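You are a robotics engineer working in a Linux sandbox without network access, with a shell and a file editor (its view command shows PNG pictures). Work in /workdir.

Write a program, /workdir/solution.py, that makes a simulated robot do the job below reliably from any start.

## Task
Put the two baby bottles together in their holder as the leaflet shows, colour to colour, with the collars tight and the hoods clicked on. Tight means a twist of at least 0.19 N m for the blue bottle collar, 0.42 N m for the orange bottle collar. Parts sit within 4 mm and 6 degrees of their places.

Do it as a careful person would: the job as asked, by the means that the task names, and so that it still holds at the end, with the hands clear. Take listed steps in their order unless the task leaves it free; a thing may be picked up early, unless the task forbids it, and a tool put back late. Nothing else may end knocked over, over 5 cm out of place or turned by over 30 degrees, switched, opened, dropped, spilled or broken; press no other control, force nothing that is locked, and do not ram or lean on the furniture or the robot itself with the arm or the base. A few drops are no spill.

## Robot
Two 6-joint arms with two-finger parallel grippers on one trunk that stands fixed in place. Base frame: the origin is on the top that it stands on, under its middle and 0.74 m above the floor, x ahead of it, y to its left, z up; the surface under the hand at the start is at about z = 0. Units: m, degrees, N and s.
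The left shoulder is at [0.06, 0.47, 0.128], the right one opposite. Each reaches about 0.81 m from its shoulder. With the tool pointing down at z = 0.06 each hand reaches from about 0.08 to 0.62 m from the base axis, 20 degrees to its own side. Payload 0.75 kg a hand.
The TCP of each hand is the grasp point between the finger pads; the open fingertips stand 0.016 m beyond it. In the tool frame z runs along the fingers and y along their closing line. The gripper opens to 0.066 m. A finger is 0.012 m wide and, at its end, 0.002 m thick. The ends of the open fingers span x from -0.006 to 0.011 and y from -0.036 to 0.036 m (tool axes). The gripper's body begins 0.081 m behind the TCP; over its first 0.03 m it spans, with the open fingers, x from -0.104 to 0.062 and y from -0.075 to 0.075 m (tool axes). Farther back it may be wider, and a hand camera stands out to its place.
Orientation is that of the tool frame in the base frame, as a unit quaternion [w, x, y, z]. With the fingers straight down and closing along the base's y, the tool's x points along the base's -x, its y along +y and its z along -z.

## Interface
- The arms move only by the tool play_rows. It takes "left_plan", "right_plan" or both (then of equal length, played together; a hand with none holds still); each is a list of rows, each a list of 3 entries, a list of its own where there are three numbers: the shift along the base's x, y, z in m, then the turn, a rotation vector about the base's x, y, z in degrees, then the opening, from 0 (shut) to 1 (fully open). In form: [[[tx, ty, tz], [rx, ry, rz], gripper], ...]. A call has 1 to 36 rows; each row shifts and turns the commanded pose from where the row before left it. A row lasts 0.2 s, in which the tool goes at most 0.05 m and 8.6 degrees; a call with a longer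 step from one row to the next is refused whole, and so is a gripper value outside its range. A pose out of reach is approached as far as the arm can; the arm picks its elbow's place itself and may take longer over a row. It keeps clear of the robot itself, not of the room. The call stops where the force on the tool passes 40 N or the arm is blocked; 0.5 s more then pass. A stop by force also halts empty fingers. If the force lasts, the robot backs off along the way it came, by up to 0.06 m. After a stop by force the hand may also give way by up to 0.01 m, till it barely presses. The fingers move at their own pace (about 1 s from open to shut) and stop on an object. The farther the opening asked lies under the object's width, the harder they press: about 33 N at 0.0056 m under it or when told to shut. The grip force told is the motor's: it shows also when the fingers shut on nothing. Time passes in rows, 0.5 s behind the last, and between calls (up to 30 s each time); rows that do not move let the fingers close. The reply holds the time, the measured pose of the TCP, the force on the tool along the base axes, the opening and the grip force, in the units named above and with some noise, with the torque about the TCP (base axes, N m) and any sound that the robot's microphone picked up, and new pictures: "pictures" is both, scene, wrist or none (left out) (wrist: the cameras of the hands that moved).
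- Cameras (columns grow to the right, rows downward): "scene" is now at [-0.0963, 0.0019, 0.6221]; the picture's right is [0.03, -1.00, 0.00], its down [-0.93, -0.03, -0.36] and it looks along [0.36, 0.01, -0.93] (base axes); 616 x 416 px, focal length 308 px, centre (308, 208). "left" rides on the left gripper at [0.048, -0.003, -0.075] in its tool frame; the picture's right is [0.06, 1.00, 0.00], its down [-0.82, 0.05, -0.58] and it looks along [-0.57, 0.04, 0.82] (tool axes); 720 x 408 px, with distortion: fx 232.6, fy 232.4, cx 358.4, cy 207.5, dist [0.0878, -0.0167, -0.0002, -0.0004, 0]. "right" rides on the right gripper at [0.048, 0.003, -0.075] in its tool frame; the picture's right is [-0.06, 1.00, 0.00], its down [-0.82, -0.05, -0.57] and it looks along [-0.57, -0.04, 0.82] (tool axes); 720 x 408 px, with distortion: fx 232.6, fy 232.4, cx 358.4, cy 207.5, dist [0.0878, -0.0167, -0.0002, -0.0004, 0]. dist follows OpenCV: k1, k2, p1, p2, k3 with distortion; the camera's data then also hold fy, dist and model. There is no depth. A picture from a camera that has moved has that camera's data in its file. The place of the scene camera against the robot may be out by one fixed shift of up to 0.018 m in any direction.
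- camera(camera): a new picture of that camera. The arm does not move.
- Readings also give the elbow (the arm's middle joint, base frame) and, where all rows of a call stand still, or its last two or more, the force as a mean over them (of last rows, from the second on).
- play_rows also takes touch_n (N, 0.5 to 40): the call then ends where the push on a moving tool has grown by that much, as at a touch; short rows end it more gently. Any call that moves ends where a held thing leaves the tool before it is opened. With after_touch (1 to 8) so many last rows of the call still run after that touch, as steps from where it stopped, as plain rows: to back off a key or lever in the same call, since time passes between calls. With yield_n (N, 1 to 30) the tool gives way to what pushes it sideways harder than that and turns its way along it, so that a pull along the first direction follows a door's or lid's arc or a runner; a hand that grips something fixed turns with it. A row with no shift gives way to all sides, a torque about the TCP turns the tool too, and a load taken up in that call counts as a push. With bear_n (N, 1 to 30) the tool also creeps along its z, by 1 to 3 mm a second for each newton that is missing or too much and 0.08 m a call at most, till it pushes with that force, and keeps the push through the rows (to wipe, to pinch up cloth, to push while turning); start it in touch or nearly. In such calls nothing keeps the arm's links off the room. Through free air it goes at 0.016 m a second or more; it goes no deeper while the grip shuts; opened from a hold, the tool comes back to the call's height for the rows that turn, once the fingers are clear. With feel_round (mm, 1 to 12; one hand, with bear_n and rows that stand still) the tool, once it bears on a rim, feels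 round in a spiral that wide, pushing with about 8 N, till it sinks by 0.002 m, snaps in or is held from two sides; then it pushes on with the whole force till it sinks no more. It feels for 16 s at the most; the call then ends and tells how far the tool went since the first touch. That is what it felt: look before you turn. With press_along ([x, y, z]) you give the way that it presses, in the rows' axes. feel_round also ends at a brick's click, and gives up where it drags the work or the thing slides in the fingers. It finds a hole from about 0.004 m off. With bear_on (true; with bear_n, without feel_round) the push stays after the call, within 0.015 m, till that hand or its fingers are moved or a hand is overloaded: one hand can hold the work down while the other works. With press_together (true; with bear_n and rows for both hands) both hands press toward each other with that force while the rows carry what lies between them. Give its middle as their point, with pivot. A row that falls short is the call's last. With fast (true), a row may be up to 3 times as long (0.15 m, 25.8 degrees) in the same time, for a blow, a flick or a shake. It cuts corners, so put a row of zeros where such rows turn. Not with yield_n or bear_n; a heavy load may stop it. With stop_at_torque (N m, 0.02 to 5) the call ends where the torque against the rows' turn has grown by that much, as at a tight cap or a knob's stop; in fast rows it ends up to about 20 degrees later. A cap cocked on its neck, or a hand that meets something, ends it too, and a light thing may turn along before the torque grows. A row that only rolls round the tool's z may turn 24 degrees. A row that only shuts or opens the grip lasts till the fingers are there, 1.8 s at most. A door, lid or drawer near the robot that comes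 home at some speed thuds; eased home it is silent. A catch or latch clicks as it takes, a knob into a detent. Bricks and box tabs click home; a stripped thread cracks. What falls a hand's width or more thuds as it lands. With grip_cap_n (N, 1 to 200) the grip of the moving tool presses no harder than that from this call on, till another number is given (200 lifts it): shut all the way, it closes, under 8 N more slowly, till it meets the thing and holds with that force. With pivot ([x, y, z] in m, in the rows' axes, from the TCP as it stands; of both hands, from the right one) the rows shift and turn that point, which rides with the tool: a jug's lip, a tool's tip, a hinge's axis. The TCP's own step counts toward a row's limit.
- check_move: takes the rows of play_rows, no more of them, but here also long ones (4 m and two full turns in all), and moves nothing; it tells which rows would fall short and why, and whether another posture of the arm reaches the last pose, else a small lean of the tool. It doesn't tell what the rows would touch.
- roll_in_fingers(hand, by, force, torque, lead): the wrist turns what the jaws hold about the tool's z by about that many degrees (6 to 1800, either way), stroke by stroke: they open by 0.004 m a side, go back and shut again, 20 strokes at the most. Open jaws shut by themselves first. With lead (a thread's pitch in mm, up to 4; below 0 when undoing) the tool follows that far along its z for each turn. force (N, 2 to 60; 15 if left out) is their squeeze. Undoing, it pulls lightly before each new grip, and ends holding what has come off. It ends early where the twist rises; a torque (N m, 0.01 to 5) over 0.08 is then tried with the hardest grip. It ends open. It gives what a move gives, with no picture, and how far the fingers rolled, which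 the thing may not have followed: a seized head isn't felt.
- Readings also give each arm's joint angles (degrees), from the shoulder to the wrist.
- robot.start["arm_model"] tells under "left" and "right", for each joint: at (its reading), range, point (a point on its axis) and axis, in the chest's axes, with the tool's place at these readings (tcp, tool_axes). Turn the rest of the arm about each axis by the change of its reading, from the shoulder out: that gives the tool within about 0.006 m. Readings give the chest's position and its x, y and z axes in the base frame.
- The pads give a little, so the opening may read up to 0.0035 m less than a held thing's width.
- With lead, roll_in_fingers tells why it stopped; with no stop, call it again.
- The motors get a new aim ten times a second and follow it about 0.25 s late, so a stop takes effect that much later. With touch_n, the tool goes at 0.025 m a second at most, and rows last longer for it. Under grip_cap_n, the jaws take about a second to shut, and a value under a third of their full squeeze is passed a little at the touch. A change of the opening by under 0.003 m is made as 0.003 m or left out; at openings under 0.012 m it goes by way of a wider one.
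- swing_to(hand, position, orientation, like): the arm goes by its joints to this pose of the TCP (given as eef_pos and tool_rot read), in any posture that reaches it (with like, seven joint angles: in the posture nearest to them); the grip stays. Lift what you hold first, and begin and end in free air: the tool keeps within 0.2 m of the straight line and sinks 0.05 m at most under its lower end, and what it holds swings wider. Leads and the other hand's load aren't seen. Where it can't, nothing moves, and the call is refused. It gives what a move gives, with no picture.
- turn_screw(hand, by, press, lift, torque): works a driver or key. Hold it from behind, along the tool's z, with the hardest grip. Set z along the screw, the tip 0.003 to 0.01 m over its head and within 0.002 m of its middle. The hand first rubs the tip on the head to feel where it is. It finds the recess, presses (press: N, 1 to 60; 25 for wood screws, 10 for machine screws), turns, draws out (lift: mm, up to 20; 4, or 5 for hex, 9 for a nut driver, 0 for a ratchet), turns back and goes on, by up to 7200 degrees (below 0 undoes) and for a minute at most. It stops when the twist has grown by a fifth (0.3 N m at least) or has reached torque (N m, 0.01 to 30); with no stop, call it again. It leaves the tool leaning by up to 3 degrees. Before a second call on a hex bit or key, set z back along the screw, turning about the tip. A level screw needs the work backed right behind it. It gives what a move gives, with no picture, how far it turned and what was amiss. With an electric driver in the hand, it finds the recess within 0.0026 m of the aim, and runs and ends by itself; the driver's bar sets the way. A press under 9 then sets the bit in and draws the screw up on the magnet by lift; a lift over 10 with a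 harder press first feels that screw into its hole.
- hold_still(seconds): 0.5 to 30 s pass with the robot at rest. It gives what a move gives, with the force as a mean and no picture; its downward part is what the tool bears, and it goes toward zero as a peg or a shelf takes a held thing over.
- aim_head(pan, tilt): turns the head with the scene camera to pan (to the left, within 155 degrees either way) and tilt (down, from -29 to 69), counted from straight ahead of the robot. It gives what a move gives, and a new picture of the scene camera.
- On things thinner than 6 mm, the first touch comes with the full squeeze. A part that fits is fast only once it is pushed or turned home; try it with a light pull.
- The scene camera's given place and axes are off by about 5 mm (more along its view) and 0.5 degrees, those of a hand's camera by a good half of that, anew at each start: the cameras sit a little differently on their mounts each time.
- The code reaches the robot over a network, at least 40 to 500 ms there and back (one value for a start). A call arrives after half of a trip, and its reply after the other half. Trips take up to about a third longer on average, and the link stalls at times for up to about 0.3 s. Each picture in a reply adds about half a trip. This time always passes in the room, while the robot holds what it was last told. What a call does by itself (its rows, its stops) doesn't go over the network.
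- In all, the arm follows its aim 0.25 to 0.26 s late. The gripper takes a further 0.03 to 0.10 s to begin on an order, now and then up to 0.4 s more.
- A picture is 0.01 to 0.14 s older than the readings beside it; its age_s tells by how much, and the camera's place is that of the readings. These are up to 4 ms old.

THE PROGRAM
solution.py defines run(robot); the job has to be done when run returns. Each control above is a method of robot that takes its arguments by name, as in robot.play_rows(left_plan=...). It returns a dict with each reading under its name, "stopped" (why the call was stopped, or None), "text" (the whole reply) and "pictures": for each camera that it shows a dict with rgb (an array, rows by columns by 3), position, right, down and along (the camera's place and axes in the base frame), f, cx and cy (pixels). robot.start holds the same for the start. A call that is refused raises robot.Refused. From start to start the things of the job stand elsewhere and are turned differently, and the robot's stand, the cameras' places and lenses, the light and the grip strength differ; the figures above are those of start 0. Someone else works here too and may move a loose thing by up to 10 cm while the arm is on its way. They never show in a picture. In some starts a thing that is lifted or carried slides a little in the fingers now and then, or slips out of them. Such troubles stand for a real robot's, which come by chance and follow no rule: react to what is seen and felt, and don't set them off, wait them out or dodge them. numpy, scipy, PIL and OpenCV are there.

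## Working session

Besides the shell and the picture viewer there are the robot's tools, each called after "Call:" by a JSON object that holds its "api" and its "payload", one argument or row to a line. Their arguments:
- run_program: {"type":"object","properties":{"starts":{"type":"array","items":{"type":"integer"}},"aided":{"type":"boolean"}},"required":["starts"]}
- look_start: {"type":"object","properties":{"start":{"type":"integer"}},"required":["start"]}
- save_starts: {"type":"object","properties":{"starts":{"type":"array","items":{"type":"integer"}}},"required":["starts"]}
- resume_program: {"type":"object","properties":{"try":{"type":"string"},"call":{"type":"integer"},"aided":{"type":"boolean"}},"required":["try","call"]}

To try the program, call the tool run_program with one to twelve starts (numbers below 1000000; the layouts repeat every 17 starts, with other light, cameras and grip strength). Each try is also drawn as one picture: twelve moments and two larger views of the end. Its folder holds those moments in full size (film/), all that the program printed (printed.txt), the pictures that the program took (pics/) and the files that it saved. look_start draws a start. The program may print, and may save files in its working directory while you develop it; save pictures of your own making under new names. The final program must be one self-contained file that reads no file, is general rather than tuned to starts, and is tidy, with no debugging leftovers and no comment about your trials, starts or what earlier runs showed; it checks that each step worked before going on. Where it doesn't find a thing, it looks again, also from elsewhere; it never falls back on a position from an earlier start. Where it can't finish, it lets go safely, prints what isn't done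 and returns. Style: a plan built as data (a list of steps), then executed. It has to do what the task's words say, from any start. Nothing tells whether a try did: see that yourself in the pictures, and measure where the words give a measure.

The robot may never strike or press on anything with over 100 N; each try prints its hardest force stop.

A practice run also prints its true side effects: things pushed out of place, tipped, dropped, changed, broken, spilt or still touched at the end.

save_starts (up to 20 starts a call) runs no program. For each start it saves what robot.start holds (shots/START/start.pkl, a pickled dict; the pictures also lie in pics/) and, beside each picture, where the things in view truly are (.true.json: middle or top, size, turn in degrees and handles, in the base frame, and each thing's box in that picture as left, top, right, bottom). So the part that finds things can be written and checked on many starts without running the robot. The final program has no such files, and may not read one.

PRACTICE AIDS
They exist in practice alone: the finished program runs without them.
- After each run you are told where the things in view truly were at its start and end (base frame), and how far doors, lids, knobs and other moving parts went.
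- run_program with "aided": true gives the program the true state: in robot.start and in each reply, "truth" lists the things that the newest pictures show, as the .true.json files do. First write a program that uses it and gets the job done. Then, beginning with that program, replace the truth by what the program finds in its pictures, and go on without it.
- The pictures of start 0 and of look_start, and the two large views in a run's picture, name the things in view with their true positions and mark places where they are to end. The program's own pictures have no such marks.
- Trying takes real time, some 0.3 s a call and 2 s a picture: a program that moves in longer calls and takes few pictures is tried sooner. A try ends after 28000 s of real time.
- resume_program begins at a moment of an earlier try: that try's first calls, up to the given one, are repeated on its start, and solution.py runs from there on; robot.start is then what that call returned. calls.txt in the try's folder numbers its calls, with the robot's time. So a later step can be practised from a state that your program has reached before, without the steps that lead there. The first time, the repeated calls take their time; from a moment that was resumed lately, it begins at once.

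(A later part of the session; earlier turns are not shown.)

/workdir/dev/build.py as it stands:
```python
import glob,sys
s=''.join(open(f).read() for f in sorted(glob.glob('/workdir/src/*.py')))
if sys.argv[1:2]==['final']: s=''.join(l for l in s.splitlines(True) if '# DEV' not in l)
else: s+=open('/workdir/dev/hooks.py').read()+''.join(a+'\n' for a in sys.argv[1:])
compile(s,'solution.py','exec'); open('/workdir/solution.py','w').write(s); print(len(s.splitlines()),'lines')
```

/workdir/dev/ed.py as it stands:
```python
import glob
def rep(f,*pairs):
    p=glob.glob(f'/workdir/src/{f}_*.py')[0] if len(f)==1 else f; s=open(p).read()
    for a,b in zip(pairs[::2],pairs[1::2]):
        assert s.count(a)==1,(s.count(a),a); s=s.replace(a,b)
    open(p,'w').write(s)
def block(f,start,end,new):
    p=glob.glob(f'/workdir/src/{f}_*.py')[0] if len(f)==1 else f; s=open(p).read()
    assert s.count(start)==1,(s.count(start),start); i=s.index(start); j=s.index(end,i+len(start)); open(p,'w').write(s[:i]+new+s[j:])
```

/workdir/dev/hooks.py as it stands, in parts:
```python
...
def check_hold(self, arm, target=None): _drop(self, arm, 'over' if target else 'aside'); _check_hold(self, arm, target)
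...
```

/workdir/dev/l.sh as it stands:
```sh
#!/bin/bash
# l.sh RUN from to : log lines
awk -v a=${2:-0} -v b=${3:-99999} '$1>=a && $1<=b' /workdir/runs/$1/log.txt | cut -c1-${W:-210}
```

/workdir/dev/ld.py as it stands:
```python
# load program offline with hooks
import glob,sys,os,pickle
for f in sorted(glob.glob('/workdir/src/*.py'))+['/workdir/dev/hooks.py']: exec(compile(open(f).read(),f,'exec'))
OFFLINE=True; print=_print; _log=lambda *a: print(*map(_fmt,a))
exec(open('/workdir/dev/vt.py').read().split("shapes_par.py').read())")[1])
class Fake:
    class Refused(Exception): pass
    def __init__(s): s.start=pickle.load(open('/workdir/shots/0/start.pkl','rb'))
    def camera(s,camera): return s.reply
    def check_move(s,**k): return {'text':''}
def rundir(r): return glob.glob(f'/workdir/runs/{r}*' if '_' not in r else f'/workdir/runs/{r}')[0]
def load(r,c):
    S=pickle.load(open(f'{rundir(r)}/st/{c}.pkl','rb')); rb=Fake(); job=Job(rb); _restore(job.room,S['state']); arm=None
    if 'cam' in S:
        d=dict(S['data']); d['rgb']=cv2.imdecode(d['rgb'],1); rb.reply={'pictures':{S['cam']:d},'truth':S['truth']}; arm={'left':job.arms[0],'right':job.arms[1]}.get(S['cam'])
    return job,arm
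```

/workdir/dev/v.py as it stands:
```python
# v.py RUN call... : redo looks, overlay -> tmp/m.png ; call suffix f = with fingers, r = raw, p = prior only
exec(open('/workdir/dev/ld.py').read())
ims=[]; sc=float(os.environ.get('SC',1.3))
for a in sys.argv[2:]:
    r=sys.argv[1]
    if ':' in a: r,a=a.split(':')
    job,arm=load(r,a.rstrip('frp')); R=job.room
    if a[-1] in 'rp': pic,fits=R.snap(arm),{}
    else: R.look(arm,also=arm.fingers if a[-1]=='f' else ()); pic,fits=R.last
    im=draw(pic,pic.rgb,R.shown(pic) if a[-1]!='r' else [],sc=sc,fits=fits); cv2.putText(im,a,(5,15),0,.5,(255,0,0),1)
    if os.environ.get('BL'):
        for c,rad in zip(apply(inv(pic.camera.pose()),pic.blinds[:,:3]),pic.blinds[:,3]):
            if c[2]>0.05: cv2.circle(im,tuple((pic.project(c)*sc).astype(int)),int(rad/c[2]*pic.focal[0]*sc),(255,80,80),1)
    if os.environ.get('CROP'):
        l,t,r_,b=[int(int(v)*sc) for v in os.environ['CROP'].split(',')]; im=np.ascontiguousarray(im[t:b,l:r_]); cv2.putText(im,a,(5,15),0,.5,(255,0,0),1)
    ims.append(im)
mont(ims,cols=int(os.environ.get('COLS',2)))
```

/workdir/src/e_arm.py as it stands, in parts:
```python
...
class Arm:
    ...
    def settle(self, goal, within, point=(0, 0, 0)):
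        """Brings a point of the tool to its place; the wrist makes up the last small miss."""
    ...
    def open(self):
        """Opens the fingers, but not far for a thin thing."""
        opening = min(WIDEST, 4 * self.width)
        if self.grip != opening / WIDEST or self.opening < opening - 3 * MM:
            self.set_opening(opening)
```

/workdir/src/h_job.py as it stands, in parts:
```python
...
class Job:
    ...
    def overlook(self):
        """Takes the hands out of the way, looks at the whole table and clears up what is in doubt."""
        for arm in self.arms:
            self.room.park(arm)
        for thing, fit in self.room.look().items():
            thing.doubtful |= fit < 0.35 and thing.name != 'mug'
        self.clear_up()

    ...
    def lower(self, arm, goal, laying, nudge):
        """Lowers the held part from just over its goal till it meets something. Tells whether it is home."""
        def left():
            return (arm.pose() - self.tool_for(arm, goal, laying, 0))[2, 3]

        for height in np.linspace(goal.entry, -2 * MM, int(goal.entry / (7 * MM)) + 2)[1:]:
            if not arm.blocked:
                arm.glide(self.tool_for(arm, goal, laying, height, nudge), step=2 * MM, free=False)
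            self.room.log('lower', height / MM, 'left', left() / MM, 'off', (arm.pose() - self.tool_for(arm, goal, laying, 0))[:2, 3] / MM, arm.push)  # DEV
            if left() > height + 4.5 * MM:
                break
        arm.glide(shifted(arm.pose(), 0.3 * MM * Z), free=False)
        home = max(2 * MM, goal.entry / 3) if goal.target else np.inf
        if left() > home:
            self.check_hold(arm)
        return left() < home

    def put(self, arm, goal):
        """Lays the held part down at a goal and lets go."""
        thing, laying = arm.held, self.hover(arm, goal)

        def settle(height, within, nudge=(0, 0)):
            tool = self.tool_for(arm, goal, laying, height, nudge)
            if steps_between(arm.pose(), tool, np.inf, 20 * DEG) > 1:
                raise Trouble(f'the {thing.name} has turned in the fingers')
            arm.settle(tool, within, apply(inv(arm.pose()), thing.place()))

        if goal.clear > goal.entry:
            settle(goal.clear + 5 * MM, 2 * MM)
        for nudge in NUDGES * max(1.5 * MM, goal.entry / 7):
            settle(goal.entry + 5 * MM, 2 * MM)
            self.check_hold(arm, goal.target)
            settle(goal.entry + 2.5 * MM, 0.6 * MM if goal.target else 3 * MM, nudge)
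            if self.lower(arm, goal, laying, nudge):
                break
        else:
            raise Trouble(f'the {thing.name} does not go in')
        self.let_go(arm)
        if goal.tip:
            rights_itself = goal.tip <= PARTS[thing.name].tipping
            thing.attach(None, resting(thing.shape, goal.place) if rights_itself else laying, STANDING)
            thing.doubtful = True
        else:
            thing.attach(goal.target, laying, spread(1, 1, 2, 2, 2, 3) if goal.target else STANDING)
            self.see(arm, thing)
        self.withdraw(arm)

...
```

```bash
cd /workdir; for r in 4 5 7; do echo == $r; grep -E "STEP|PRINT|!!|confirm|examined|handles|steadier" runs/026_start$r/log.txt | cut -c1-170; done
```

```text
== 4
0 STEP 0 survey table pics 0 t 0 cpu 0.4264
23 STEP 1 fit blue bottle pics 11 t 51.8 cpu 5.905
52 confirm blue bottle [0.4, 0.0, 1.5] 0.7739
52 STEP 2 fit orange bottle pics 18 t 103.9 cpu 10.04
87 confirm orange bottle [-0.422, 0.472, 0.443] 0.6512
87 STEP 3 fit handle ring pics 25 t 164.6 cpu 14.49
148 confirm handle ring [-0.017, 0.358, -0.12] 0.2721
148 STEP 4 fit blue teat pics 38 t 285 cpu 22.55
175 confirm blue teat [-0.151, 0.422, -0.152] 0.2995
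175 STEP 5 fit orange teat pics 45 t 337.9 cpu 27.82
201 confirm orange teat [-0.438, -0.358, 0.041] 0.487
201 STEP 6 fit blue collar pics 52 t 395.3 cpu 32.92
253 confirm blue collar [-0.2, -0.4, 8.1] 0.2676
253 STEP 7 screw blue collar pics 65 t 497.7 cpu 41.99
285 confirm blue collar [-0.1, 0.1, 1.1] 0.1109
285 STEP 8 fit orange collar pics 71 t 592 cpu 45.31
315 confirm orange collar [-0.3, -0.1, 7.5] 2.763
315 STEP 9 screw orange collar pics 78 t 650.4 cpu 50.09
355 confirm orange collar [-0.232, -0.409, 0.128] 0.8431
355 STEP 10 align handle ring pics 88 t 756.2 cpu 59.05
355 handles 67.85
374 handles -0.2695
374 STEP 11 tighten blue collar pics 94 t 798.7 cpu 63.23
376 steadier 11.54 left -120 65 [42.0, 90.0, 30.0]
407 confirm blue collar [-0.215, 0.059, 0.023] 0.05828
407 STEP 12 tighten orange collar pics 100 t 864.8 cpu 67.42
412 steadier 4.817 right 90 75 [10.0, -27.1, 95.0]
448 confirm orange collar [-0.384, -0.03, -0.029] 0.03952
448 STEP 13 align handle ring pics 108 t 953.4 cpu 75.48
448 handles -6.333
469 handles -0.1847
469 STEP 14 fit blue hood pics 114 t 1008 cpu 79.88
496 confirm blue hood [-0.8, 0.9, 0.9] 1.084
496 STEP 15 click blue hood pics 121 t 1060 cpu 85.65
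509    !! ['heard: snap']
512 STEP 16 fit orange hood pics 122 t 1081 cpu 86.19
542 confirm orange hood [-0.2, -0.2, 1.2] 0.9649
542 STEP 17 click orange hood pics 129 t 1141 cpu 89.48
555    !! ['heard: snap']
558 STEP 18 review work pics 130 t 1163 cpu 89.93
561 examined blue hood 0.9649 [np.float64(0.1), np.float64(0.1)]
565 examined orange hood 0.9825 [np.float64(0.4), np.float64(0.4)]
569 examined handle ring 0.8684 [np.float64(0.3), np.float64(0.3)]
570 handles 0.1492
571 PRINT Both bottles are put together.
571 PRINT pics 134 real 1594 cpu 95
== 5
0 STEP 0 survey table pics 0 t 0 cpu 0.4141
23 STEP 1 fit blue bottle pics 11 t 59.1 cpu 7.879
27 examined blue bottle 0.9688 [np.float64(0.2)]
58 confirm blue bottle [0.254, 0.068, 0.532] 0.4541
58 STEP 2 fit orange bottle pics 19 t 135.8 cpu 15.03
89 confirm orange bottle [-0.0, 0.5, 1.1] 0.6038
89 STEP 3 fit handle ring pics 26 t 201.7 cpu 20.03
118 confirm handle ring [-0.633, -0.106, 0.109] 0.3723
118 STEP 4 fit blue teat pics 33 t 263.3 cpu 24.56
144 confirm blue teat [-0.9, -0.6, 0.2] 0.3303
144 STEP 5 fit orange teat pics 40 t 325.4 cpu 30.33
172 confirm orange teat [-0.586, 0.685, -0.013] 0.3461
172 STEP 6 fit blue collar pics 47 t 388.2 cpu 36.43
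201 PRINT Trying to fit the blue collar: the blue bottle is not where it was
214 STEP 6 fit blue collar pics 58 t 477.4 cpu 43.79
219 examined blue bottle 1 [np.float64(0.2)]
251 confirm blue collar [-0.1, -1.1, 9.1] 0.3452
251 STEP 7 screw blue collar pics 66 t 562.2 cpu 49.59
284 confirm blue collar [-0.3, -0.3, 1.3] 0.231
284 STEP 8 fit orange collar pics 72 t 667.1 cpu 52.77
317 confirm orange collar [-0.1, -0.8, 7.3] 2.868
317 STEP 9 screw orange collar pics 79 t 736.8 cpu 56.91
356 confirm orange collar [-0.7, 0.4, 0.1] 0.5703
356 STEP 10 align handle ring pics 89 t 851 cpu 64.74
356 handles 58.15
373 handles 0.1759
373 STEP 11 tighten blue collar pics 95 t 891.9 cpu 69.44
375 steadier 3.647 left -100 75 [10.0, 128.5, 90.0]
412 confirm blue collar [-0.162, -0.012, 0.041] 0.0591
412 STEP 12 tighten orange collar pics 101 t 977.3 cpu 77.62
418 steadier 5.68 right 100 75 [20.0, -28.2, 100.0]
464 confirm orange collar [-0.087, 0.086, -0.098] 0.01227
464 STEP 13 align handle ring pics 109 t 1088 cpu 84.9
464 handles -2.715
484 handles -0.07327
484 STEP 14 fit blue hood pics 115 t 1145 cpu 90.28
512 confirm blue hood [-0.4, 0.5, 1.3] 1.377
512 STEP 15 click blue hood pics 122 t 1204 cpu 94.89
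523    !! ['heard: snap']
526 STEP 16 fit orange hood pics 123 t 1225 cpu 95.47
555 confirm orange hood [0.3, -0.5, 1.0] 0.4487
555 STEP 17 click orange hood pics 130 t 1284 cpu 100.6
566    !! ['heard: snap']
569 STEP 18 review work pics 131 t 1305 cpu 101.2
572 examined blue hood 0.8889 [np.float64(0.2), np.float64(0.2)]
576 examined orange hood 0.96 [np.float64(0.3), np.float64(0.5)]
580 examined handle ring 0.9865 [np.float64(0.3), np.float64(0.1)]
581 handles 0.106
582 PRINT Both bottles are put together.
582 PRINT pics 135 real 1818 cpu 109
== 7
0 STEP 0 survey table pics 0 t 0 cpu 0.4853
23 STEP 1 fit blue bottle pics 11 t 54 cpu 6.259
57 confirm blue bottle [-0.547, 0.067, -0.481] 0.2106
57 STEP 2 fit orange bottle pics 18 t 118.6 cpu 10.86
89 confirm orange bottle [0.5, 0.4, 0.7] 0.4714
89 STEP 3 fit handle ring pics 25 t 184.1 cpu 15.86
122 confirm handle ring [0.542, 0.23, 0.028] 0.1353
122 STEP 4 fit blue teat pics 32 t 257.2 cpu 20.09
149 confirm blue teat [0.574, -0.452, -0.178] 0.1382
149 STEP 5 fit orange teat pics 39 t 315.1 cpu 25.41
177 confirm orange teat [-0.125, 0.627, 0.224] 0.357
177 STEP 6 fit blue collar pics 46 t 374.9 cpu 31.13
209 confirm blue collar [-0.4, -0.1, 8.1] 0.4936
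209 STEP 7 screw blue collar pics 53 t 447.8 cpu 35.91
246 confirm blue collar [-0.032, -0.162, -0.333] 0.6065
246 STEP 8 fit orange collar pics 59 t 556.1 cpu 39.01
276 confirm orange collar [0.0, 0.2, 8.0] 1.886
276 STEP 9 screw orange collar pics 66 t 622.1 cpu 44.75
316 confirm orange collar [-0.229, -0.298, 0.63] 0.506
316 STEP 10 align handle ring pics 76 t 737.8 cpu 53.67
316 handles -42.89
334 handles 1.122
334 STEP 11 tighten blue collar pics 82 t 782.4 cpu 57.96
337 steadier 6.703 left -10 65 [35.0, 119.1, 75.0]
372 confirm blue collar [0.022, 0.03, 0.018] 0.06183
372 STEP 12 tighten orange collar pics 88 t 868.6 cpu 64.7
378 steadier 4.202 right 60 75 [10.0, -37.3, 90.0]
408 confirm orange collar [-0.102, 0.089, -0.016] 0.02253
408 STEP 13 align handle ring pics 96 t 954.2 cpu 71.94
408 handles 0.6443
408 STEP 14 fit blue hood pics 96 t 954.2 cpu 71.94
443 confirm blue hood [-1.0, -0.2, 0.5] 1.588
443 STEP 15 click blue hood pics 103 t 1035 cpu 78.35
454    !! ['heard: snap']
457 STEP 16 fit orange hood pics 104 t 1056 cpu 78.97
490 confirm orange hood [0.3, -0.5, 1.6] 1.166
490 STEP 17 click orange hood pics 111 t 1122 cpu 84.86
500    !! ['heard: snap']
503 STEP 18 review work pics 112 t 1142 cpu 85.86
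508 examined blue hood 0.95 [np.float64(0.4), np.float64(0.6)]
512 examined orange hood 0.9787 [np.float64(0.4), np.float64(0.4)]
516 examined handle ring 0.88 [np.float64(0.3), np.float64(0.4)]
517 handles -0.4568
518 PRINT Both bottles are put together.
518 PRINT pics 116 real 1553 cpu 93
```

```bash
cd /workdir; W=200 dev/l.sh 026_start5 185 225; echo; W=200 dev/l.sh 026_start6 112 125
```

```text
185 closed blue collar 0.0492
188 go right [0.142, 0.069, 0.188] ways [7.2, 0.0] ends 0.02172 0.01325
191     guess blue collar 0.3 0.80 t0.4 /0 [-2.8, 0.1, 0.6]
191     guess blue collar 4 0.80 t0.4 /0 [-2.8, 0.1, 0.7]
191 look right n=9 bcoll 0.91 [-3.0, 0.1, 0.8] t0.4/0; bteat 0.88 [-2.9, -0.3, -0.7] t0.0/0; hold 0.66 
192 go right [0.17, 0.044, 0.188] ways [1.8, 1.8, 1.8, 0.0] ends 0.01294 0.01853
194     guess blue collar 0.3 0.80 t0.6 /1 [-3.5, 0.8, 0.5]
194     guess blue collar 4 0.81 t0.6 /1 [-3.5, 0.8, 0.5]
194 look right n=7 bcoll 0.90 [-3.5, 0.8, 0.5] t0.6/1; bteat 1.00 [-3.0, 0.1, -0.7] t0.1/0; hring 1.00 [-4.3, -0.0, -0.6] t0.1/0 yaw-0.4 
197   settle 3 calls [0.17, 0.045, 0.181] miss [-0.6, -1.3, -1.7]
198   settle 1 calls [0.17, 0.045, 0.149] miss [-0.3, 0.2, -1.2]
199     guess blue collar 0.3 0.84 t0.2 /1 [-2.7, 0.8, 1.0]
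199     guess blue collar 4 0.83 t0.2 /1 [-2.7, 0.8, 1.0]
199 look right n=6 bcoll 0.94 [-2.7, 0.8, 1.0] t0.2/1; bteat 0.26 [-3.0, 0.2, -0.7] t0.1/0; hring 1.00 [-4.3, 0.0, -0.6] t0.1/0 yaw-0.4 
200 look right n=6 bcoll 0.95 [-2.7, 0.9, 0.9] t0.1/1; bteat 0.26 [-2.9, 0.2, -0.7] t0.1/0; hring 0.98 [-4.3, 0.1, -0.7] t0.1/0 yaw-0.5 
201 look right n=6 bcoll 0.92 [-2.6, 0.9, 0.8] t0.1/1; bteat 0.20 [-2.9, 0.3, -0.7] t0.0/0; hring 1.00 [-4.3, 0.2, -0.7] t0.1/0 yaw-0.4 
201 PRINT Trying to fit the blue collar: the blue bottle is not where it was
204 go right [0.284, -0.004, 0.05] ways [24.0, 21.3, 15.3, 0.0] ends 0.01968 0.01372
206     guess blue collar 0.3 0.87 t0.1 /1 [-3.9, -0.8, 0.4]
206     guess blue collar 4 0.88 t0.1 /1 [-3.9, -0.8, 0.4]
206 look right n=2 bcoll 0.98 [-3.9, -0.8, 0.4] t0.1/1; hold 0.71 [-3.7, 0.1, -0.1] t0.2/0 
207   settle 1 calls [0.284, -0.004, 0.043] miss [0.0, 0.0, 0.8]
208   settle 1 calls [0.284, -0.004, 0.023] miss [-0.6, -0.1, 0.5]
209     guess blue collar 0.3 0.73 t0.1 /1 [-3.5, 0.2, -0.2]
209     guess blue collar 4 0.75 t0.1 /1 [-3.5, 0.2, -0.1]
209     guess blue collar 8 0.75 t0.6 /1 [-3.6, 0.2, -0.1]
209 look right n=2 bcoll 0.86 [-3.5, 0.2, -0.2] t0.1/1; hold 0.72 [-3.7, 0.1, -0.1] t0.1/0 
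209   settle 0 calls [0.284, -0.004, 0.02] miss [-0.5, 0.2, 2.8]
210 lower -2 left 0.5306 off [-2.0, 1.4] 10.1
213 look right n=2 bcoll 0.93 [-4.1, -0.2, -0.5] t0.0/0; hold 0.76 [-3.7, 0.1, -0.1] t0.2/0 
214 STEP 6 fit blue collar pics 58 t 477.4 cpu 43.79
214 go right [0.3, -0.43, 0.268] ways [0.0] ends 0.01945 0.1672
216 look scene n=10 oteat 0.59 
217 go left [0.155, 0.087, 0.214] ways [0.0] ends 0.1672 0.06259
219     guess blue bottle 0.3 0.74 t0.2 /0 [-3.0, 0.2, -0.6]
219     guess blue bottle 3 0.74 t0.5 /0 [-2.8, 0.9, -0.3]
219 look left n=9 bteat 0.94 [-2.6, 0.1, -0.5] t0.2/0 
219 examined blue bottle 1 [np.float64(0.2)]
219 go left [0.3, 0.43, 0.268] ways [0.0] ends 0.0625 0.1672
220 offer blue collar 0.001938 left pitch 0 goal None 0
221 go left [0.28, -0.001, 0.08] ways [0.0] ends 0.167 0.02839
223 look left n=3 bcoll 0.88 [-3.7, -0.1, -0.5] t0.0/0; hold 0.83 [-3.5, 0.1, -0.1] t0.2/0; obott 0.80 [-3.9, -0.0, -0.5] t0.1/0 
225   settle 2 calls [0.28, -0.001, 0.071] miss [0.1, -0.4, -0.7]

112 lower 4.333 left 2.686 off [0.077, -0.641] 1.5
113 lower -2 left 0.167 off [0.354, -0.289] 10
116 look right n=4 hring 1.00 [2.3, 0.6, -0.4] t0.6/0 yaw0.3; hold 0.88 [1.6, -0.5, 0.0] t0.1/0 
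117 confirm handle ring [-0.023, -0.057, -0.328] 0.7411
117 STEP 4 fit blue teat pics 32 t 225.3 cpu 19.47
117 go right [0.3, -0.43, 0.268] ways [0.0] ends 0.0387 0.1672
120 look scene n=10  
120 offer blue teat 0.001151 left pitch 0 goal None 0
121 go left [0.041, 0.207, 0.086] ways [0.0] ends 0.1674 0.03979
123 PRINT pics 34 real 247 cpu 20
```

```bash
cd /workdir; export OMP_NUM_THREADS=1 OPENBLAS_NUM_THREADS=1; SC=3 COLS=2 CROP=230,100,490,320 python3 dev/v.py 026_start5 199r 199f 2>&1 | tail -3
```

```text
look right n=8 fing 0.99; fing 1.00; bcoll 0.94 [-2.7, 0.8, 0.9] t0.2/1; bteat 0.26 [-3.0, 0.2, -0.7] t0.1/0; hring 1.00 [-4.3, 0.0, -0.6] t0.1/0 yaw-0.4 
```

View /workdir/tmp/m.png

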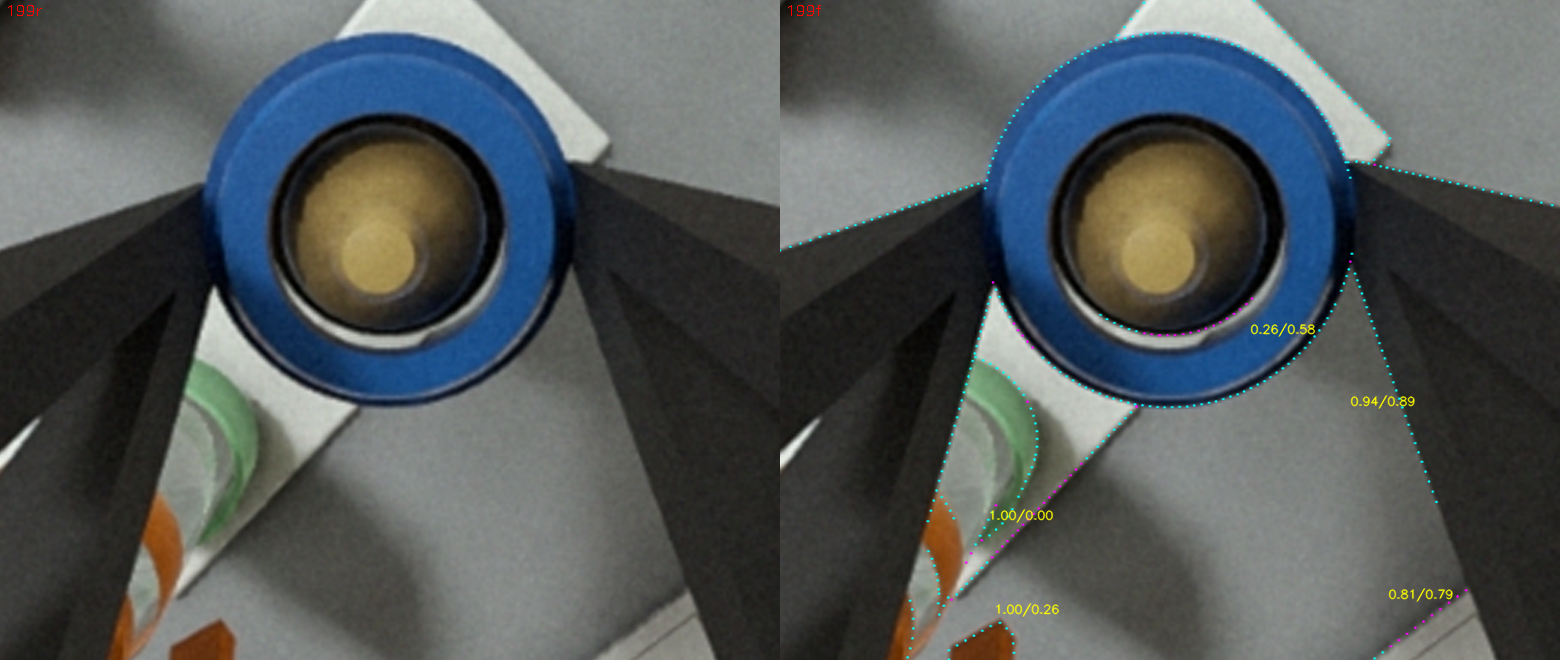

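```bash
cd /workdir; cat > tmp/e.py <<'EOF'
exec(open('dev/ed.py').read())
rep('h',"""            thing.doubtful |= fit < 0.35 and thing.name != 'mug'
""","""            if fit < 0.35 and thing.name != 'mug':
                thing.doubtful = True
""","""            self.check_hold(arm, goal.target)
            settle(goal.entry + 2.5""","""            self.check_hold(arm)
            settle(goal.entry + 2.5""")
EOF
python3 tmp/e.py; for r in 4 5 7; do echo == $r; grep -E "tighten|twist|closed .* collar" runs/026_start$r/log.txt | awk '/tighten/{p=1; printf "\n%s: ", $5} p&&/closed/{printf " | "} p&&/twist/{printf "%s:%s ", $3,$4}'; echo; done
```

```text
== 4

blue:  | 5:0.31 7.5:0.33 10:0.35 12.5:0.6 12.8:0.53 
orange:  | 5:0.55 7.5:0.69 7.8:0.65 10.3:0.78  | 
== 5

blue:  | 5:0.39 7.5:0.42 10:0.43 12.5:0.39 15:0.52 
orange:  | 5:0.28 10:0.53 12.5:0.58 15:0.68 15.3:0.61 17.8:0.6 20.3:0.49 22.8:0.6 25.3:0.62  | 
== 7

blue:  | 5:0.39 7.5:0.42 10:0.43 12.5:0.7 
orange:  | 5:0.65 7.5:0.71 7.8:0.72 
```

```bash
cd /workdir; python3 dev/build.py "TRIES=dict.fromkeys(TRIES,4)"; df -h /workdir | tail -1; du -sh runs; cat > dev/s.sh <<'EOF'
#!/bin/bash
# s.sh RUNPREFIX : troubles + twist summary of each try
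for d in /workdir/runs/$1*; do echo "== $(basename $d)"; grep -E "PRINT|!!" $d/log.txt | grep -v "heard: snap" | cut -c1-${W:-170}
grep -E "tighten|twist|closed .* collar" $d/log.txt | awk '/STEP.*tighten/{p=1; printf " [%s] ", $5} p&&/closed/{printf "| "} p&&/twist/{printf "%s ", $4}'; echo; done
EOF
chmod +x dev/s.sh
```

```text
1940 lines
/dev/vda        252G  4.2G   77G   6% /
2.5G	runs
```

Call:
{"api": "run_program", "payload": {
  "starts": [6,8,10,11,12,13,14,15],
  "aided": true
}}

```text
start 6: the program ran to its end; ended at 1223 s after 581 calls; force stops 0; side effects: none; picture: runs/027_start6/film.png
truly, at the start (base frame, m): bottle holder middle [0.193, 0.08, 0.015], turned 72.0 degrees; blue baby bottle middle [0.258, 0.386, 0.058], turned 55.0 degrees; bottle teat middle [0.038, 0.21, 0.021], turned -57.0 degrees; orange baby bottle middle [0.322, -0.084, 0.058], turned 103.0 degrees; bottle teat middle [0.058, -0.173, 0.021], turned -170.0 degrees; orange handle ring middle [0.221, -0.435, 0.025], turned -127.0 degrees; blue bottle collar middle [0.038, -0.281, 0.009], turned 71.0 degrees; blue bottle hood middle [0.137, 0.299, 0.022], turned -37.0 degrees; orange bottle collar middle [0.244, 0.275, 0.009], turned -22.0 degrees; orange bottle hood middle [0.181, -0.138, 0.022], turned -61.0 degrees; leaflet middle [0.488, -0.024, 0.133], turned -93.0 degrees
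truly, at the end (base frame, m): bottle holder middle [0.193, 0.079, 0.015], turned 72.0 degrees; blue baby bottle middle [0.211, 0.135, 0.064], turned -42.0 degrees; orange baby bottle middle [0.176, 0.022, 0.064], turned 177.0 degrees; orange handle ring middle [0.176, 0.021, 0.085], turned 72.0 degrees; blue bottle collar middle [0.211, 0.135, 0.119], turned 123.0 degrees; blue bottle hood middle [0.211, 0.135, 0.143], turned -40.0 degrees; orange bottle collar middle [0.176, 0.022, 0.118], turned 17.0 degrees; orange bottle hood middle [0.176, 0.022, 0.143], turned -63.0 degrees; mug middle [0.53, 0.52, 0.048], turned -50.0 degrees
121 Trying to fit the blue teat: the blue teat has moved
581 Both bottles are put together.
581 pics 136 real 1661 cpu 90

start 8: the program ran to its end; ended at 1069 s after 501 calls; force stops 0; side effects: none; picture: runs/027_start8/film.png
truly, at the start (base frame, m): bottle holder middle [0.244, 0.06, 0.015], turned -91.0 degrees; blue baby bottle middle [0.018, 0.302, 0.058], turned -157.0 degrees; bottle teat middle [0.167, 0.327, 0.021], turned -69.0 degrees; orange baby bottle middle [0.033, -0.164, 0.058], turned -59.0 degrees; bottle teat middle [0.124, -0.018, 0.021], turned 62.0 degrees; orange handle ring middle [0.348, -0.267, 0.025], turned -139.0 degrees; blue bottle collar middle [0.033, -0.273, 0.009], turned -34.0 degrees; blue bottle hood middle [0.037, 0.199, 0.022], turned -162.0 degrees; orange bottle collar middle [0.271, 0.392, 0.009], turned 169.0 degrees; orange bottle hood middle [0.131, -0.299, 0.022], turned 171.0 degrees; mug middle [0.53, 0.62, 0.048], turned -50.0 degrees; leaflet middle [0.454, 0.094, 0.133], turned -84.0 degrees
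truly, at the end (base frame, m): bottle holder middle [0.244, 0.061, 0.015], turned -91.0 degrees; blue baby bottle middle [0.245, 0.121, 0.064], turned 169.0 degrees; orange baby bottle middle [0.243, 0.002, 0.064], turned -149.0 degrees; orange handle ring middle [0.244, 0.002, 0.085], turned 87.0 degrees; blue bottle collar middle [0.245, 0.121, 0.119], turned 10.0 degrees; blue bottle hood middle [0.245, 0.121, 0.143], turned -133.0 degrees; orange bottle collar middle [0.243, 0.002, 0.118], turned 47.0 degrees; orange bottle hood middle [0.243, 0.002, 0.143], turned 167.0 degrees; mug middle [0.53, 0.62, 0.048], turned -50.0 degrees; leaflet middle [0.454, 0.094, 0.133], turned -84.0 degrees
501 Both bottles are put together.
501 pics 116 real 1435 cpu 78

start 10: the program ran to its end; ended at 1252 s after 515 calls; force stops 0; side effects: none; picture: runs/027_start10/film.png
truly, at the start (base frame, m): bottle holder middle [0.207, 0.062, 0.015], turned -61.0 degrees; blue baby bottle middle [0.219, 0.228, 0.058], turned 94.0 degrees; bottle teat middle [0.191, 0.414, 0.021], turned -1.0 degrees; orange baby bottle middle [0.145, -0.191, 0.058], turned 81.0 degrees; bottle teat middle [0.061, -0.134, 0.021], turned 95.0 degrees; orange handle ring middle [0.29, -0.245, 0.025], turned 51.0 degrees; blue bottle collar middle [0.116, -0.345, 0.009], turned 56.0 degrees; blue bottle hood middle [0.06, 0.276, 0.022], turned -122.0 degrees; orange bottle collar middle [0.047, 0.093, 0.009], turned 56.0 degrees; orange bottle hood middle [-0.045, -0.226, 0.022], turned 168.0 degrees; leaflet middle [0.441, 0.045, 0.133], turned -90.0 degrees; mug middle [0.48, 0.57, 0.048], turned -50.0 degrees
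truly, at the end (base frame, m): bottle holder middle [0.206, 0.063, 0.015], turned -61.0 degrees; blue baby bottle middle [0.176, 0.115, 0.064], turned 2.0 degrees; orange baby bottle middle [0.235, 0.011, 0.064], turned 18.0 degrees; orange handle ring middle [0.236, 0.012, 0.085], turned -61.0 degrees; blue bottle collar middle [0.176, 0.115, 0.119], turned 161.0 degrees; blue bottle hood middle [0.176, 0.115, 0.143], turned -108.0 degrees; orange bottle collar middle [0.235, 0.011, 0.118], turned 22.0 degrees; orange bottle hood middle [0.235, 0.011, 0.143], turned 134.0 degrees; mug middle [0.48, 0.57, 0.048], turned -50.0 degrees; leaflet middle [0.441, 0.045, 0.133], turned -90.0 degrees
515 Both bottles are put together.
515 pics 117 real 1642 cpu 81

start 11: the program ran to its end; ended at 1364 s after 641 calls; force stops 1, the hardest at 40 N; side effects: none; picture: runs/027_start11/film.png
truly, at the start (base frame, m): bottle holder middle [0.178, 0.141, 0.015], turned -77.0 degrees; blue baby bottle middle [0.019, 0.143, 0.058], turned -141.0 degrees; bottle teat middle [-0.003, 0.281, 0.021], turned 168.0 degrees; orange baby bottle middle [0.311, 0.117, 0.058], turned 106.0 degrees; bottle teat middle [0.097, -0.04, 0.021], turned -61.0 degrees; orange handle ring middle [0.024, -0.151, 0.025], turned -113.0 degrees; blue bottle collar middle [0.233, -0.345, 0.009], turned -120.0 degrees; blue bottle hood middle [0.298, 0.251, 0.022], turned -3.0 degrees; orange bottle collar middle [0.174, 0.33, 0.009], turned 176.0 degrees; orange bottle hood middle [0.277, -0.227, 0.022], turned 119.0 degrees; leaflet middle [0.469, 0.185, 0.133], turned -94.0 degrees; mug middle [0.53, 0.62, 0.048], turned -50.0 degrees
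truly, at the end (base frame, m): bottle holder middle [0.178, 0.141, 0.015], turned -77.0 degrees; blue baby bottle middle [0.165, 0.201, 0.064], turned -174.0 degrees; orange baby bottle middle [0.191, 0.084, 0.064], turned 28.0 degrees; orange handle ring middle [0.192, 0.084, 0.085], turned -78.0 degrees; blue bottle collar middle [0.165, 0.201, 0.119], turned -126.0 degrees; blue bottle hood middle [0.165, 0.201, 0.143], turned -16.0 degrees; orange bottle collar middle [0.191, 0.084, 0.118], turned 80.0 degrees; orange bottle hood middle [0.191, 0.084, 0.143], turned 151.0 degrees; leaflet middle [0.469, 0.185, 0.133], turned -94.0 degrees; mug middle [0.53, 0.62, 0.048], turned -50.0 degrees
177 Trying to fit the blue collar: the blue collar has moved
555 Trying to click the blue hood: stopped in row 3 (left hand): the force on the tool passed its limit at 40 N (the readings are from after the stop); the commande
641 Both bottles are put together.
641 pics 151 real 1824 cpu 97

start 12: the program ran to its end; ended at 1074 s after 512 calls; force stops 0; side effects: none; picture: runs/027_start12/film.png
truly, at the start (base frame, m): bottle holder middle [0.243, 0.025, 0.015], turned 110.0 degrees; blue baby bottle middle [0.047, 0.275, 0.058], turned 137.0 degrees; bottle teat middle [0.06, 0.165, 0.021], turned -73.0 degrees; orange baby bottle middle [0.42, -0.332, 0.058], turned -110.0 degrees; bottle teat middle [0.063, -0.201, 0.021], turned 127.0 degrees; orange handle ring middle [0.265, -0.259, 0.025], turned 70.0 degrees; blue bottle collar middle [0.127, -0.296, 0.009], turned -52.0 degrees; blue bottle hood middle [0.114, 0.042, 0.022], turned 159.0 degrees; orange bottle collar middle [0.268, 0.206, 0.009], turned 148.0 degrees; orange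 bottle hood middle [0.211, -0.392, 0.022], turned -16.0 degrees; leaflet middle [0.492, 0.043, 0.133], turned -96.0 degrees
truly, at the end (base frame, m): bottle holder middle [0.243, 0.025, 0.015], turned 109.0 degrees; blue baby bottle middle [0.223, 0.08, 0.064], turned 90.0 degrees; orange baby bottle middle [0.261, -0.033, 0.064], turned -26.0 degrees; orange handle ring middle [0.262, -0.034, 0.085], turned 110.0 degrees; blue bottle collar middle [0.223, 0.08, 0.119], turned -87.0 degrees; blue bottle hood middle [0.223, 0.08, 0.143], turned -156.0 degrees; orange bottle collar middle [0.261, -0.033, 0.119], turned -104.0 degrees; orange bottle hood middle [0.261, -0.033, 0.144], turned 15.0 degrees; mug middle [0.53, 0.52, 0.048], turned -50.0 degrees
152 Trying to fit the orange teat: the orange teat has moved
393 Trying to tighten the orange collar: no clear way for the right hand
396 Trying to tighten the orange collar: no clear way for the right hand
399 Trying to tighten the orange collar: no clear way for the right hand
402 Trying to tighten the orange collar: no clear way for the right hand
512 Not done: tighten the orange collar
512 pics 121 real 1359 cpu 94

start 13: the program ran to its end; ended at 1259 s after 500 calls; force stops 0; side effects: none; picture: runs/027_start13/film.png
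truly, at the start (base frame, m): bottle holder middle [0.188, 0.126, 0.015], turned -101.0 degrees; blue baby bottle middle [0.282, 0.323, 0.058], turned 164.0 degrees; bottle teat middle [0.251, 0.477, 0.021], turned -114.0 degrees; orange baby bottle middle [0.267, -0.058, 0.058], turned -155.0 degrees; bottle teat middle [0.306, 0.134, 0.021], turned 98.0 degrees; orange handle ring middle [0.342, -0.216, 0.025], turned 3.0 degrees; blue bottle collar middle [0.164, -0.179, 0.009], turned 27.0 degrees; blue bottle hood middle [0.172, 0.328, 0.022], turned 149.0 degrees; orange bottle collar middle [0.043, 0.133, 0.009], turned 94.0 degrees; orange bottle hood middle [0.156, -0.308, 0.022], turned -149.0 degrees; leaflet middle [0.47, 0.151, 0.133], turned -85.0 degrees; mug middle [0.53, 0.62, 0.048], turned -50.0 degrees
truly, at the end (base frame, m): bottle holder middle [0.188, 0.126, 0.015], turned -101.0 degrees; blue baby bottle middle [0.2, 0.184, 0.064], turned 50.0 degrees; orange baby bottle middle [0.177, 0.065, 0.064], turned 100.0 degrees; orange handle ring middle [0.177, 0.065, 0.085], turned 78.0 degrees; blue bottle collar middle [0.2, 0.184, 0.119], turned -35.0 degrees; blue bottle hood middle [0.2, 0.184, 0.143], turned 125.0 degrees; orange bottle collar middle [0.177, 0.065, 0.118], turned -11.0 degrees; orange bottle hood middle [0.177, 0.065, 0.143], turned -101.0 degrees; mug middle [0.53, 0.62, 0.048], turned -50.0 degrees; leaflet middle [0.47, 0.151, 0.133], turned -85.0 degrees
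358 Trying to tighten the orange collar: the orange bottle is not where it was
500 Both bottles are put together.
500 pics 120 real 1643 cpu 85

start 14: the program ran to its end; ended at 1146 s after 489 calls; force stops 0; side effects: none; picture: runs/027_start14/film.png
truly, at the start (base frame, m): bottle holder middle [0.172, -0.001, 0.015], turned -99.0 degrees; blue baby bottle middle [0.239, 0.184, 0.058], turned -174.0 degrees; bottle teat middle [0.316, 0.221, 0.021], turned 4.0 degrees; orange baby bottle middle [0.291, -0.165, 0.058], turned 78.0 degrees; bottle teat middle [0.092, -0.331, 0.021], turned -75.0 degrees; orange handle ring middle [0.321, -0.286, 0.025], turned 41.0 degrees; blue bottle collar middle [0.004, -0.229, 0.009], turned 26.0 degrees; blue bottle hood middle [0.226, 0.314, 0.022], turned -100.0 degrees; orange bottle collar middle [0.015, 0.19, 0.009], turned -159.0 degrees; orange bottle hood middle [0.213, -0.302, 0.022], turned -180.0 degrees; leaflet middle [0.487, 0.016, 0.133], turned -84.0 degrees
truly, at the end (base frame, m): bottle holder middle [0.172, 0.0, 0.015], turned -99.0 degrees; blue baby bottle middle [0.181, 0.059, 0.064], turned 117.0 degrees; orange baby bottle middle [0.163, -0.061, 0.064], turned 159.0 degrees; bottle teat middle [0.163, -0.061, 0.137], turned -10.0 degrees; orange handle ring middle [0.163, -0.06, 0.085], turned 81.0 degrees; blue bottle collar middle [0.181, 0.059, 0.119], turned -60.0 degrees; blue bottle hood middle [0.181, 0.059, 0.143], turned -124.0 degrees; orange bottle collar middle [0.163, -0.061, 0.118], turned -76.0 degrees; orange bottle hood middle [0.163, -0.061, 0.143], turned -145.0 degrees; mug middle [0.53, 0.52, 0.048], turned -50.0 degrees
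489 Both bottles are put together.
489 pics 116 real 1543 cpu 79

start 15: the program ran to its end; ended at 1145 s after 521 calls; force stops 0; side effects: none; picture: runs/027_start15/film.png
truly, at the start (base frame, m): bottle holder middle [0.203, -0.032, 0.015], turned -91.0 degrees; blue baby bottle middle [0.249, 0.151, 0.058], turned -33.0 degrees; bottle teat middle [0.039, 0.138, 0.021], turned -31.0 degrees; orange baby bottle middle [0.321, -0.234, 0.058], turned 3.0 degrees; bottle teat middle [0.225, -0.233, 0.021], turned 25.0 degrees; orange handle ring middle [0.344, -0.375, 0.025], turned 114.0 degrees; blue bottle collar middle [0.083, -0.089, 0.009], turned 25.0 degrees; blue bottle hood middle [0.239, 0.261, 0.022], turned -51.0 degrees; orange bottle collar middle [0.142, 0.258, 0.009], turned -120.0 degrees; orange bottle hood middle [0.179, -0.321, 0.022], turned -100.0 degrees; leaflet middle [0.475, 0.079, 0.133], turned -101.0 degrees
truly, at the end (base frame, m): bottle holder middle [0.203, -0.033, 0.015], turned -91.0 degrees; blue baby bottle middle [0.204, 0.028, 0.064], turned -120.0 degrees; orange baby bottle middle [0.203, -0.094, 0.064], turned -84.0 degrees; bottle teat middle [0.202, -0.094, 0.137], turned -89.0 degrees; orange handle ring middle [0.203, -0.093, 0.085], turned 89.0 degrees; blue bottle collar middle [0.204, 0.028, 0.119], turned -42.0 degrees; blue bottle hood middle [0.204, 0.028, 0.143], turned -88.0 degrees; orange bottle collar middle [0.203, -0.094, 0.118], turned 122.0 degrees; orange bottle hood middle [0.203, -0.094, 0.143], turned -86.0 degrees; mug middle [0.53, 0.52, 0.048], turned -50.0 degrees; leaflet middle [0.475, 0.079, 0.133], turned -101.0 degrees
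521 Both bottles are put together.
521 pics 118 real 1544 cpu 86
```

```bash
cd /workdir; dev/s.sh 027; W=220 dev/l.sh 027_start12 385 396
```

```text
== 027_start10
515 PRINT Both bottles are put together.
515 PRINT pics 117 real 1642 cpu 81
 [blue] | 0.45 0.42 0.45  [orange] | 0.65 0.72 0.67 
== 027_start11
177 PRINT Trying to fit the blue collar: the blue collar has moved
555    !! ['stopped in row 3 (left hand): the force on the tool passed its limit at 40 N (the readings are from after the stop); the commanded pose is now the measured on
555 PRINT Trying to click the blue hood: stopped in row 3 (left hand): the force on the tool passed its limit at 40 N (the readings are from after the stop); the commande
641 PRINT Both bottles are put together.
641 PRINT pics 151 real 1824 cpu 97
 [blue] | 0.38 0.37 0.42 0.36 0.61  [orange] | 0.04 0.05 0.3 0.44 0.6 0.64 0.74 0.65 | 
== 027_start12
152 PRINT Trying to fit the orange teat: the orange teat has moved
393 PRINT Trying to tighten the orange collar: no clear way for the right hand
396 PRINT Trying to tighten the orange collar: no clear way for the right hand
399 PRINT Trying to tighten the orange collar: no clear way for the right hand
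402 PRINT Trying to tighten the orange collar: no clear way for the right hand
512 PRINT Not done: tighten the orange collar
512 PRINT pics 121 real 1359 cpu 94
 [blue] | 0.36 0.41 0.4 0.42 0.52  [orange]  [orange]  [orange]  [orange] 
== 027_start13
358 PRINT Trying to tighten the orange collar: the orange bottle is not where it was
500 PRINT Both bottles are put together.
500 PRINT pics 120 real 1643 cpu 85
 [blue] | 0.4 0.36 0.7  [orange]  [orange] | 0.6 0.75 0.65 0.78 
== 027_start14
489 PRINT Both bottles are put together.
489 PRINT pics 116 real 1543 cpu 79
 [blue] | 0.33 0.38 0.45 0.38 0.47 0.43 0.39 0.59  [orange] | 0.76 0.64 0.89 
== 027_start15
521 PRINT Both bottles are put together.
521 PRINT pics 118 real 1544 cpu 86
 [blue] | 0.35 0.45 0.44 0.47  [orange] | 0.66 0.5 0.49 0.5 0.77 0.65 0.73 
== 027_start6
121 PRINT Trying to fit the blue teat: the blue teat has moved
581 PRINT Both bottles are put together.
581 PRINT pics 136 real 1661 cpu 90
 [blue] | 0.46 0.46 0.25 0.45 0.44 0.52  [orange] | 0.06 0.04 0.05 0.07 0.05 0.27 0.49 0.58 0.6 0.69 | 
== 027_start8
501 PRINT Both bottles are put together.
501 PRINT pics 116 real 1435 cpu 78
 [blue] | 0.47 0.22 0.45 0.47 0.5  [orange] | 0.65 0.75 0.65 
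386 look right n=4 bteat 0.84 [1.4, 1.5, -0.1] t0.3/0; bcoll 0.95 [1.2, 1.2, 0.0] t0.3/0 
386 confirm blue collar [-0.015, -0.097, -0.037] 0.05083
386 STEP 12 tighten orange collar pics 97 t 820 cpu 65.75
386 go left [0.3, 0.43, 0.268] ways [17.3, 13.3, 4.6, 15.2, 21.0, 25.5, 16.7, 16.7, 30.4, 30.4] ends 0.02497 0.1672
389 go right [0.3, -0.43, 0.268] ways [0.0] ends 0.02985 0.1672
392 look scene n=10 mug 0.61 
392 steadier 8.434 right 60 75 [10.0, -18.0, 100.0]
393 go right [0.281, -0.08, 0.086] ways [39.4, 28.5, 46.1, 43.9, 41.1, 39.7, 42.5, 42.5, 40.7, 40.7] ends 0.1667 0.01767
393 PRINT Trying to tighten the orange collar: no clear way for the right hand
394 STEP 12 tighten orange collar pics 98 t 845.7 cpu 68.57
395 look scene n=10 mug 0.66 
395 steadier 8.435 right 60 75 [10.0, -18.0, 100.0]
396 go right [0.281, -0.08, 0.086] ways [39.4, 28.6, 46.1, 43.9, 41.1, 39.7, 42.4, 42.4, 40.7, 40.7] ends 0.1668 0.01768
396 PRINT Trying to tighten the orange collar: no clear way for the right hand
```

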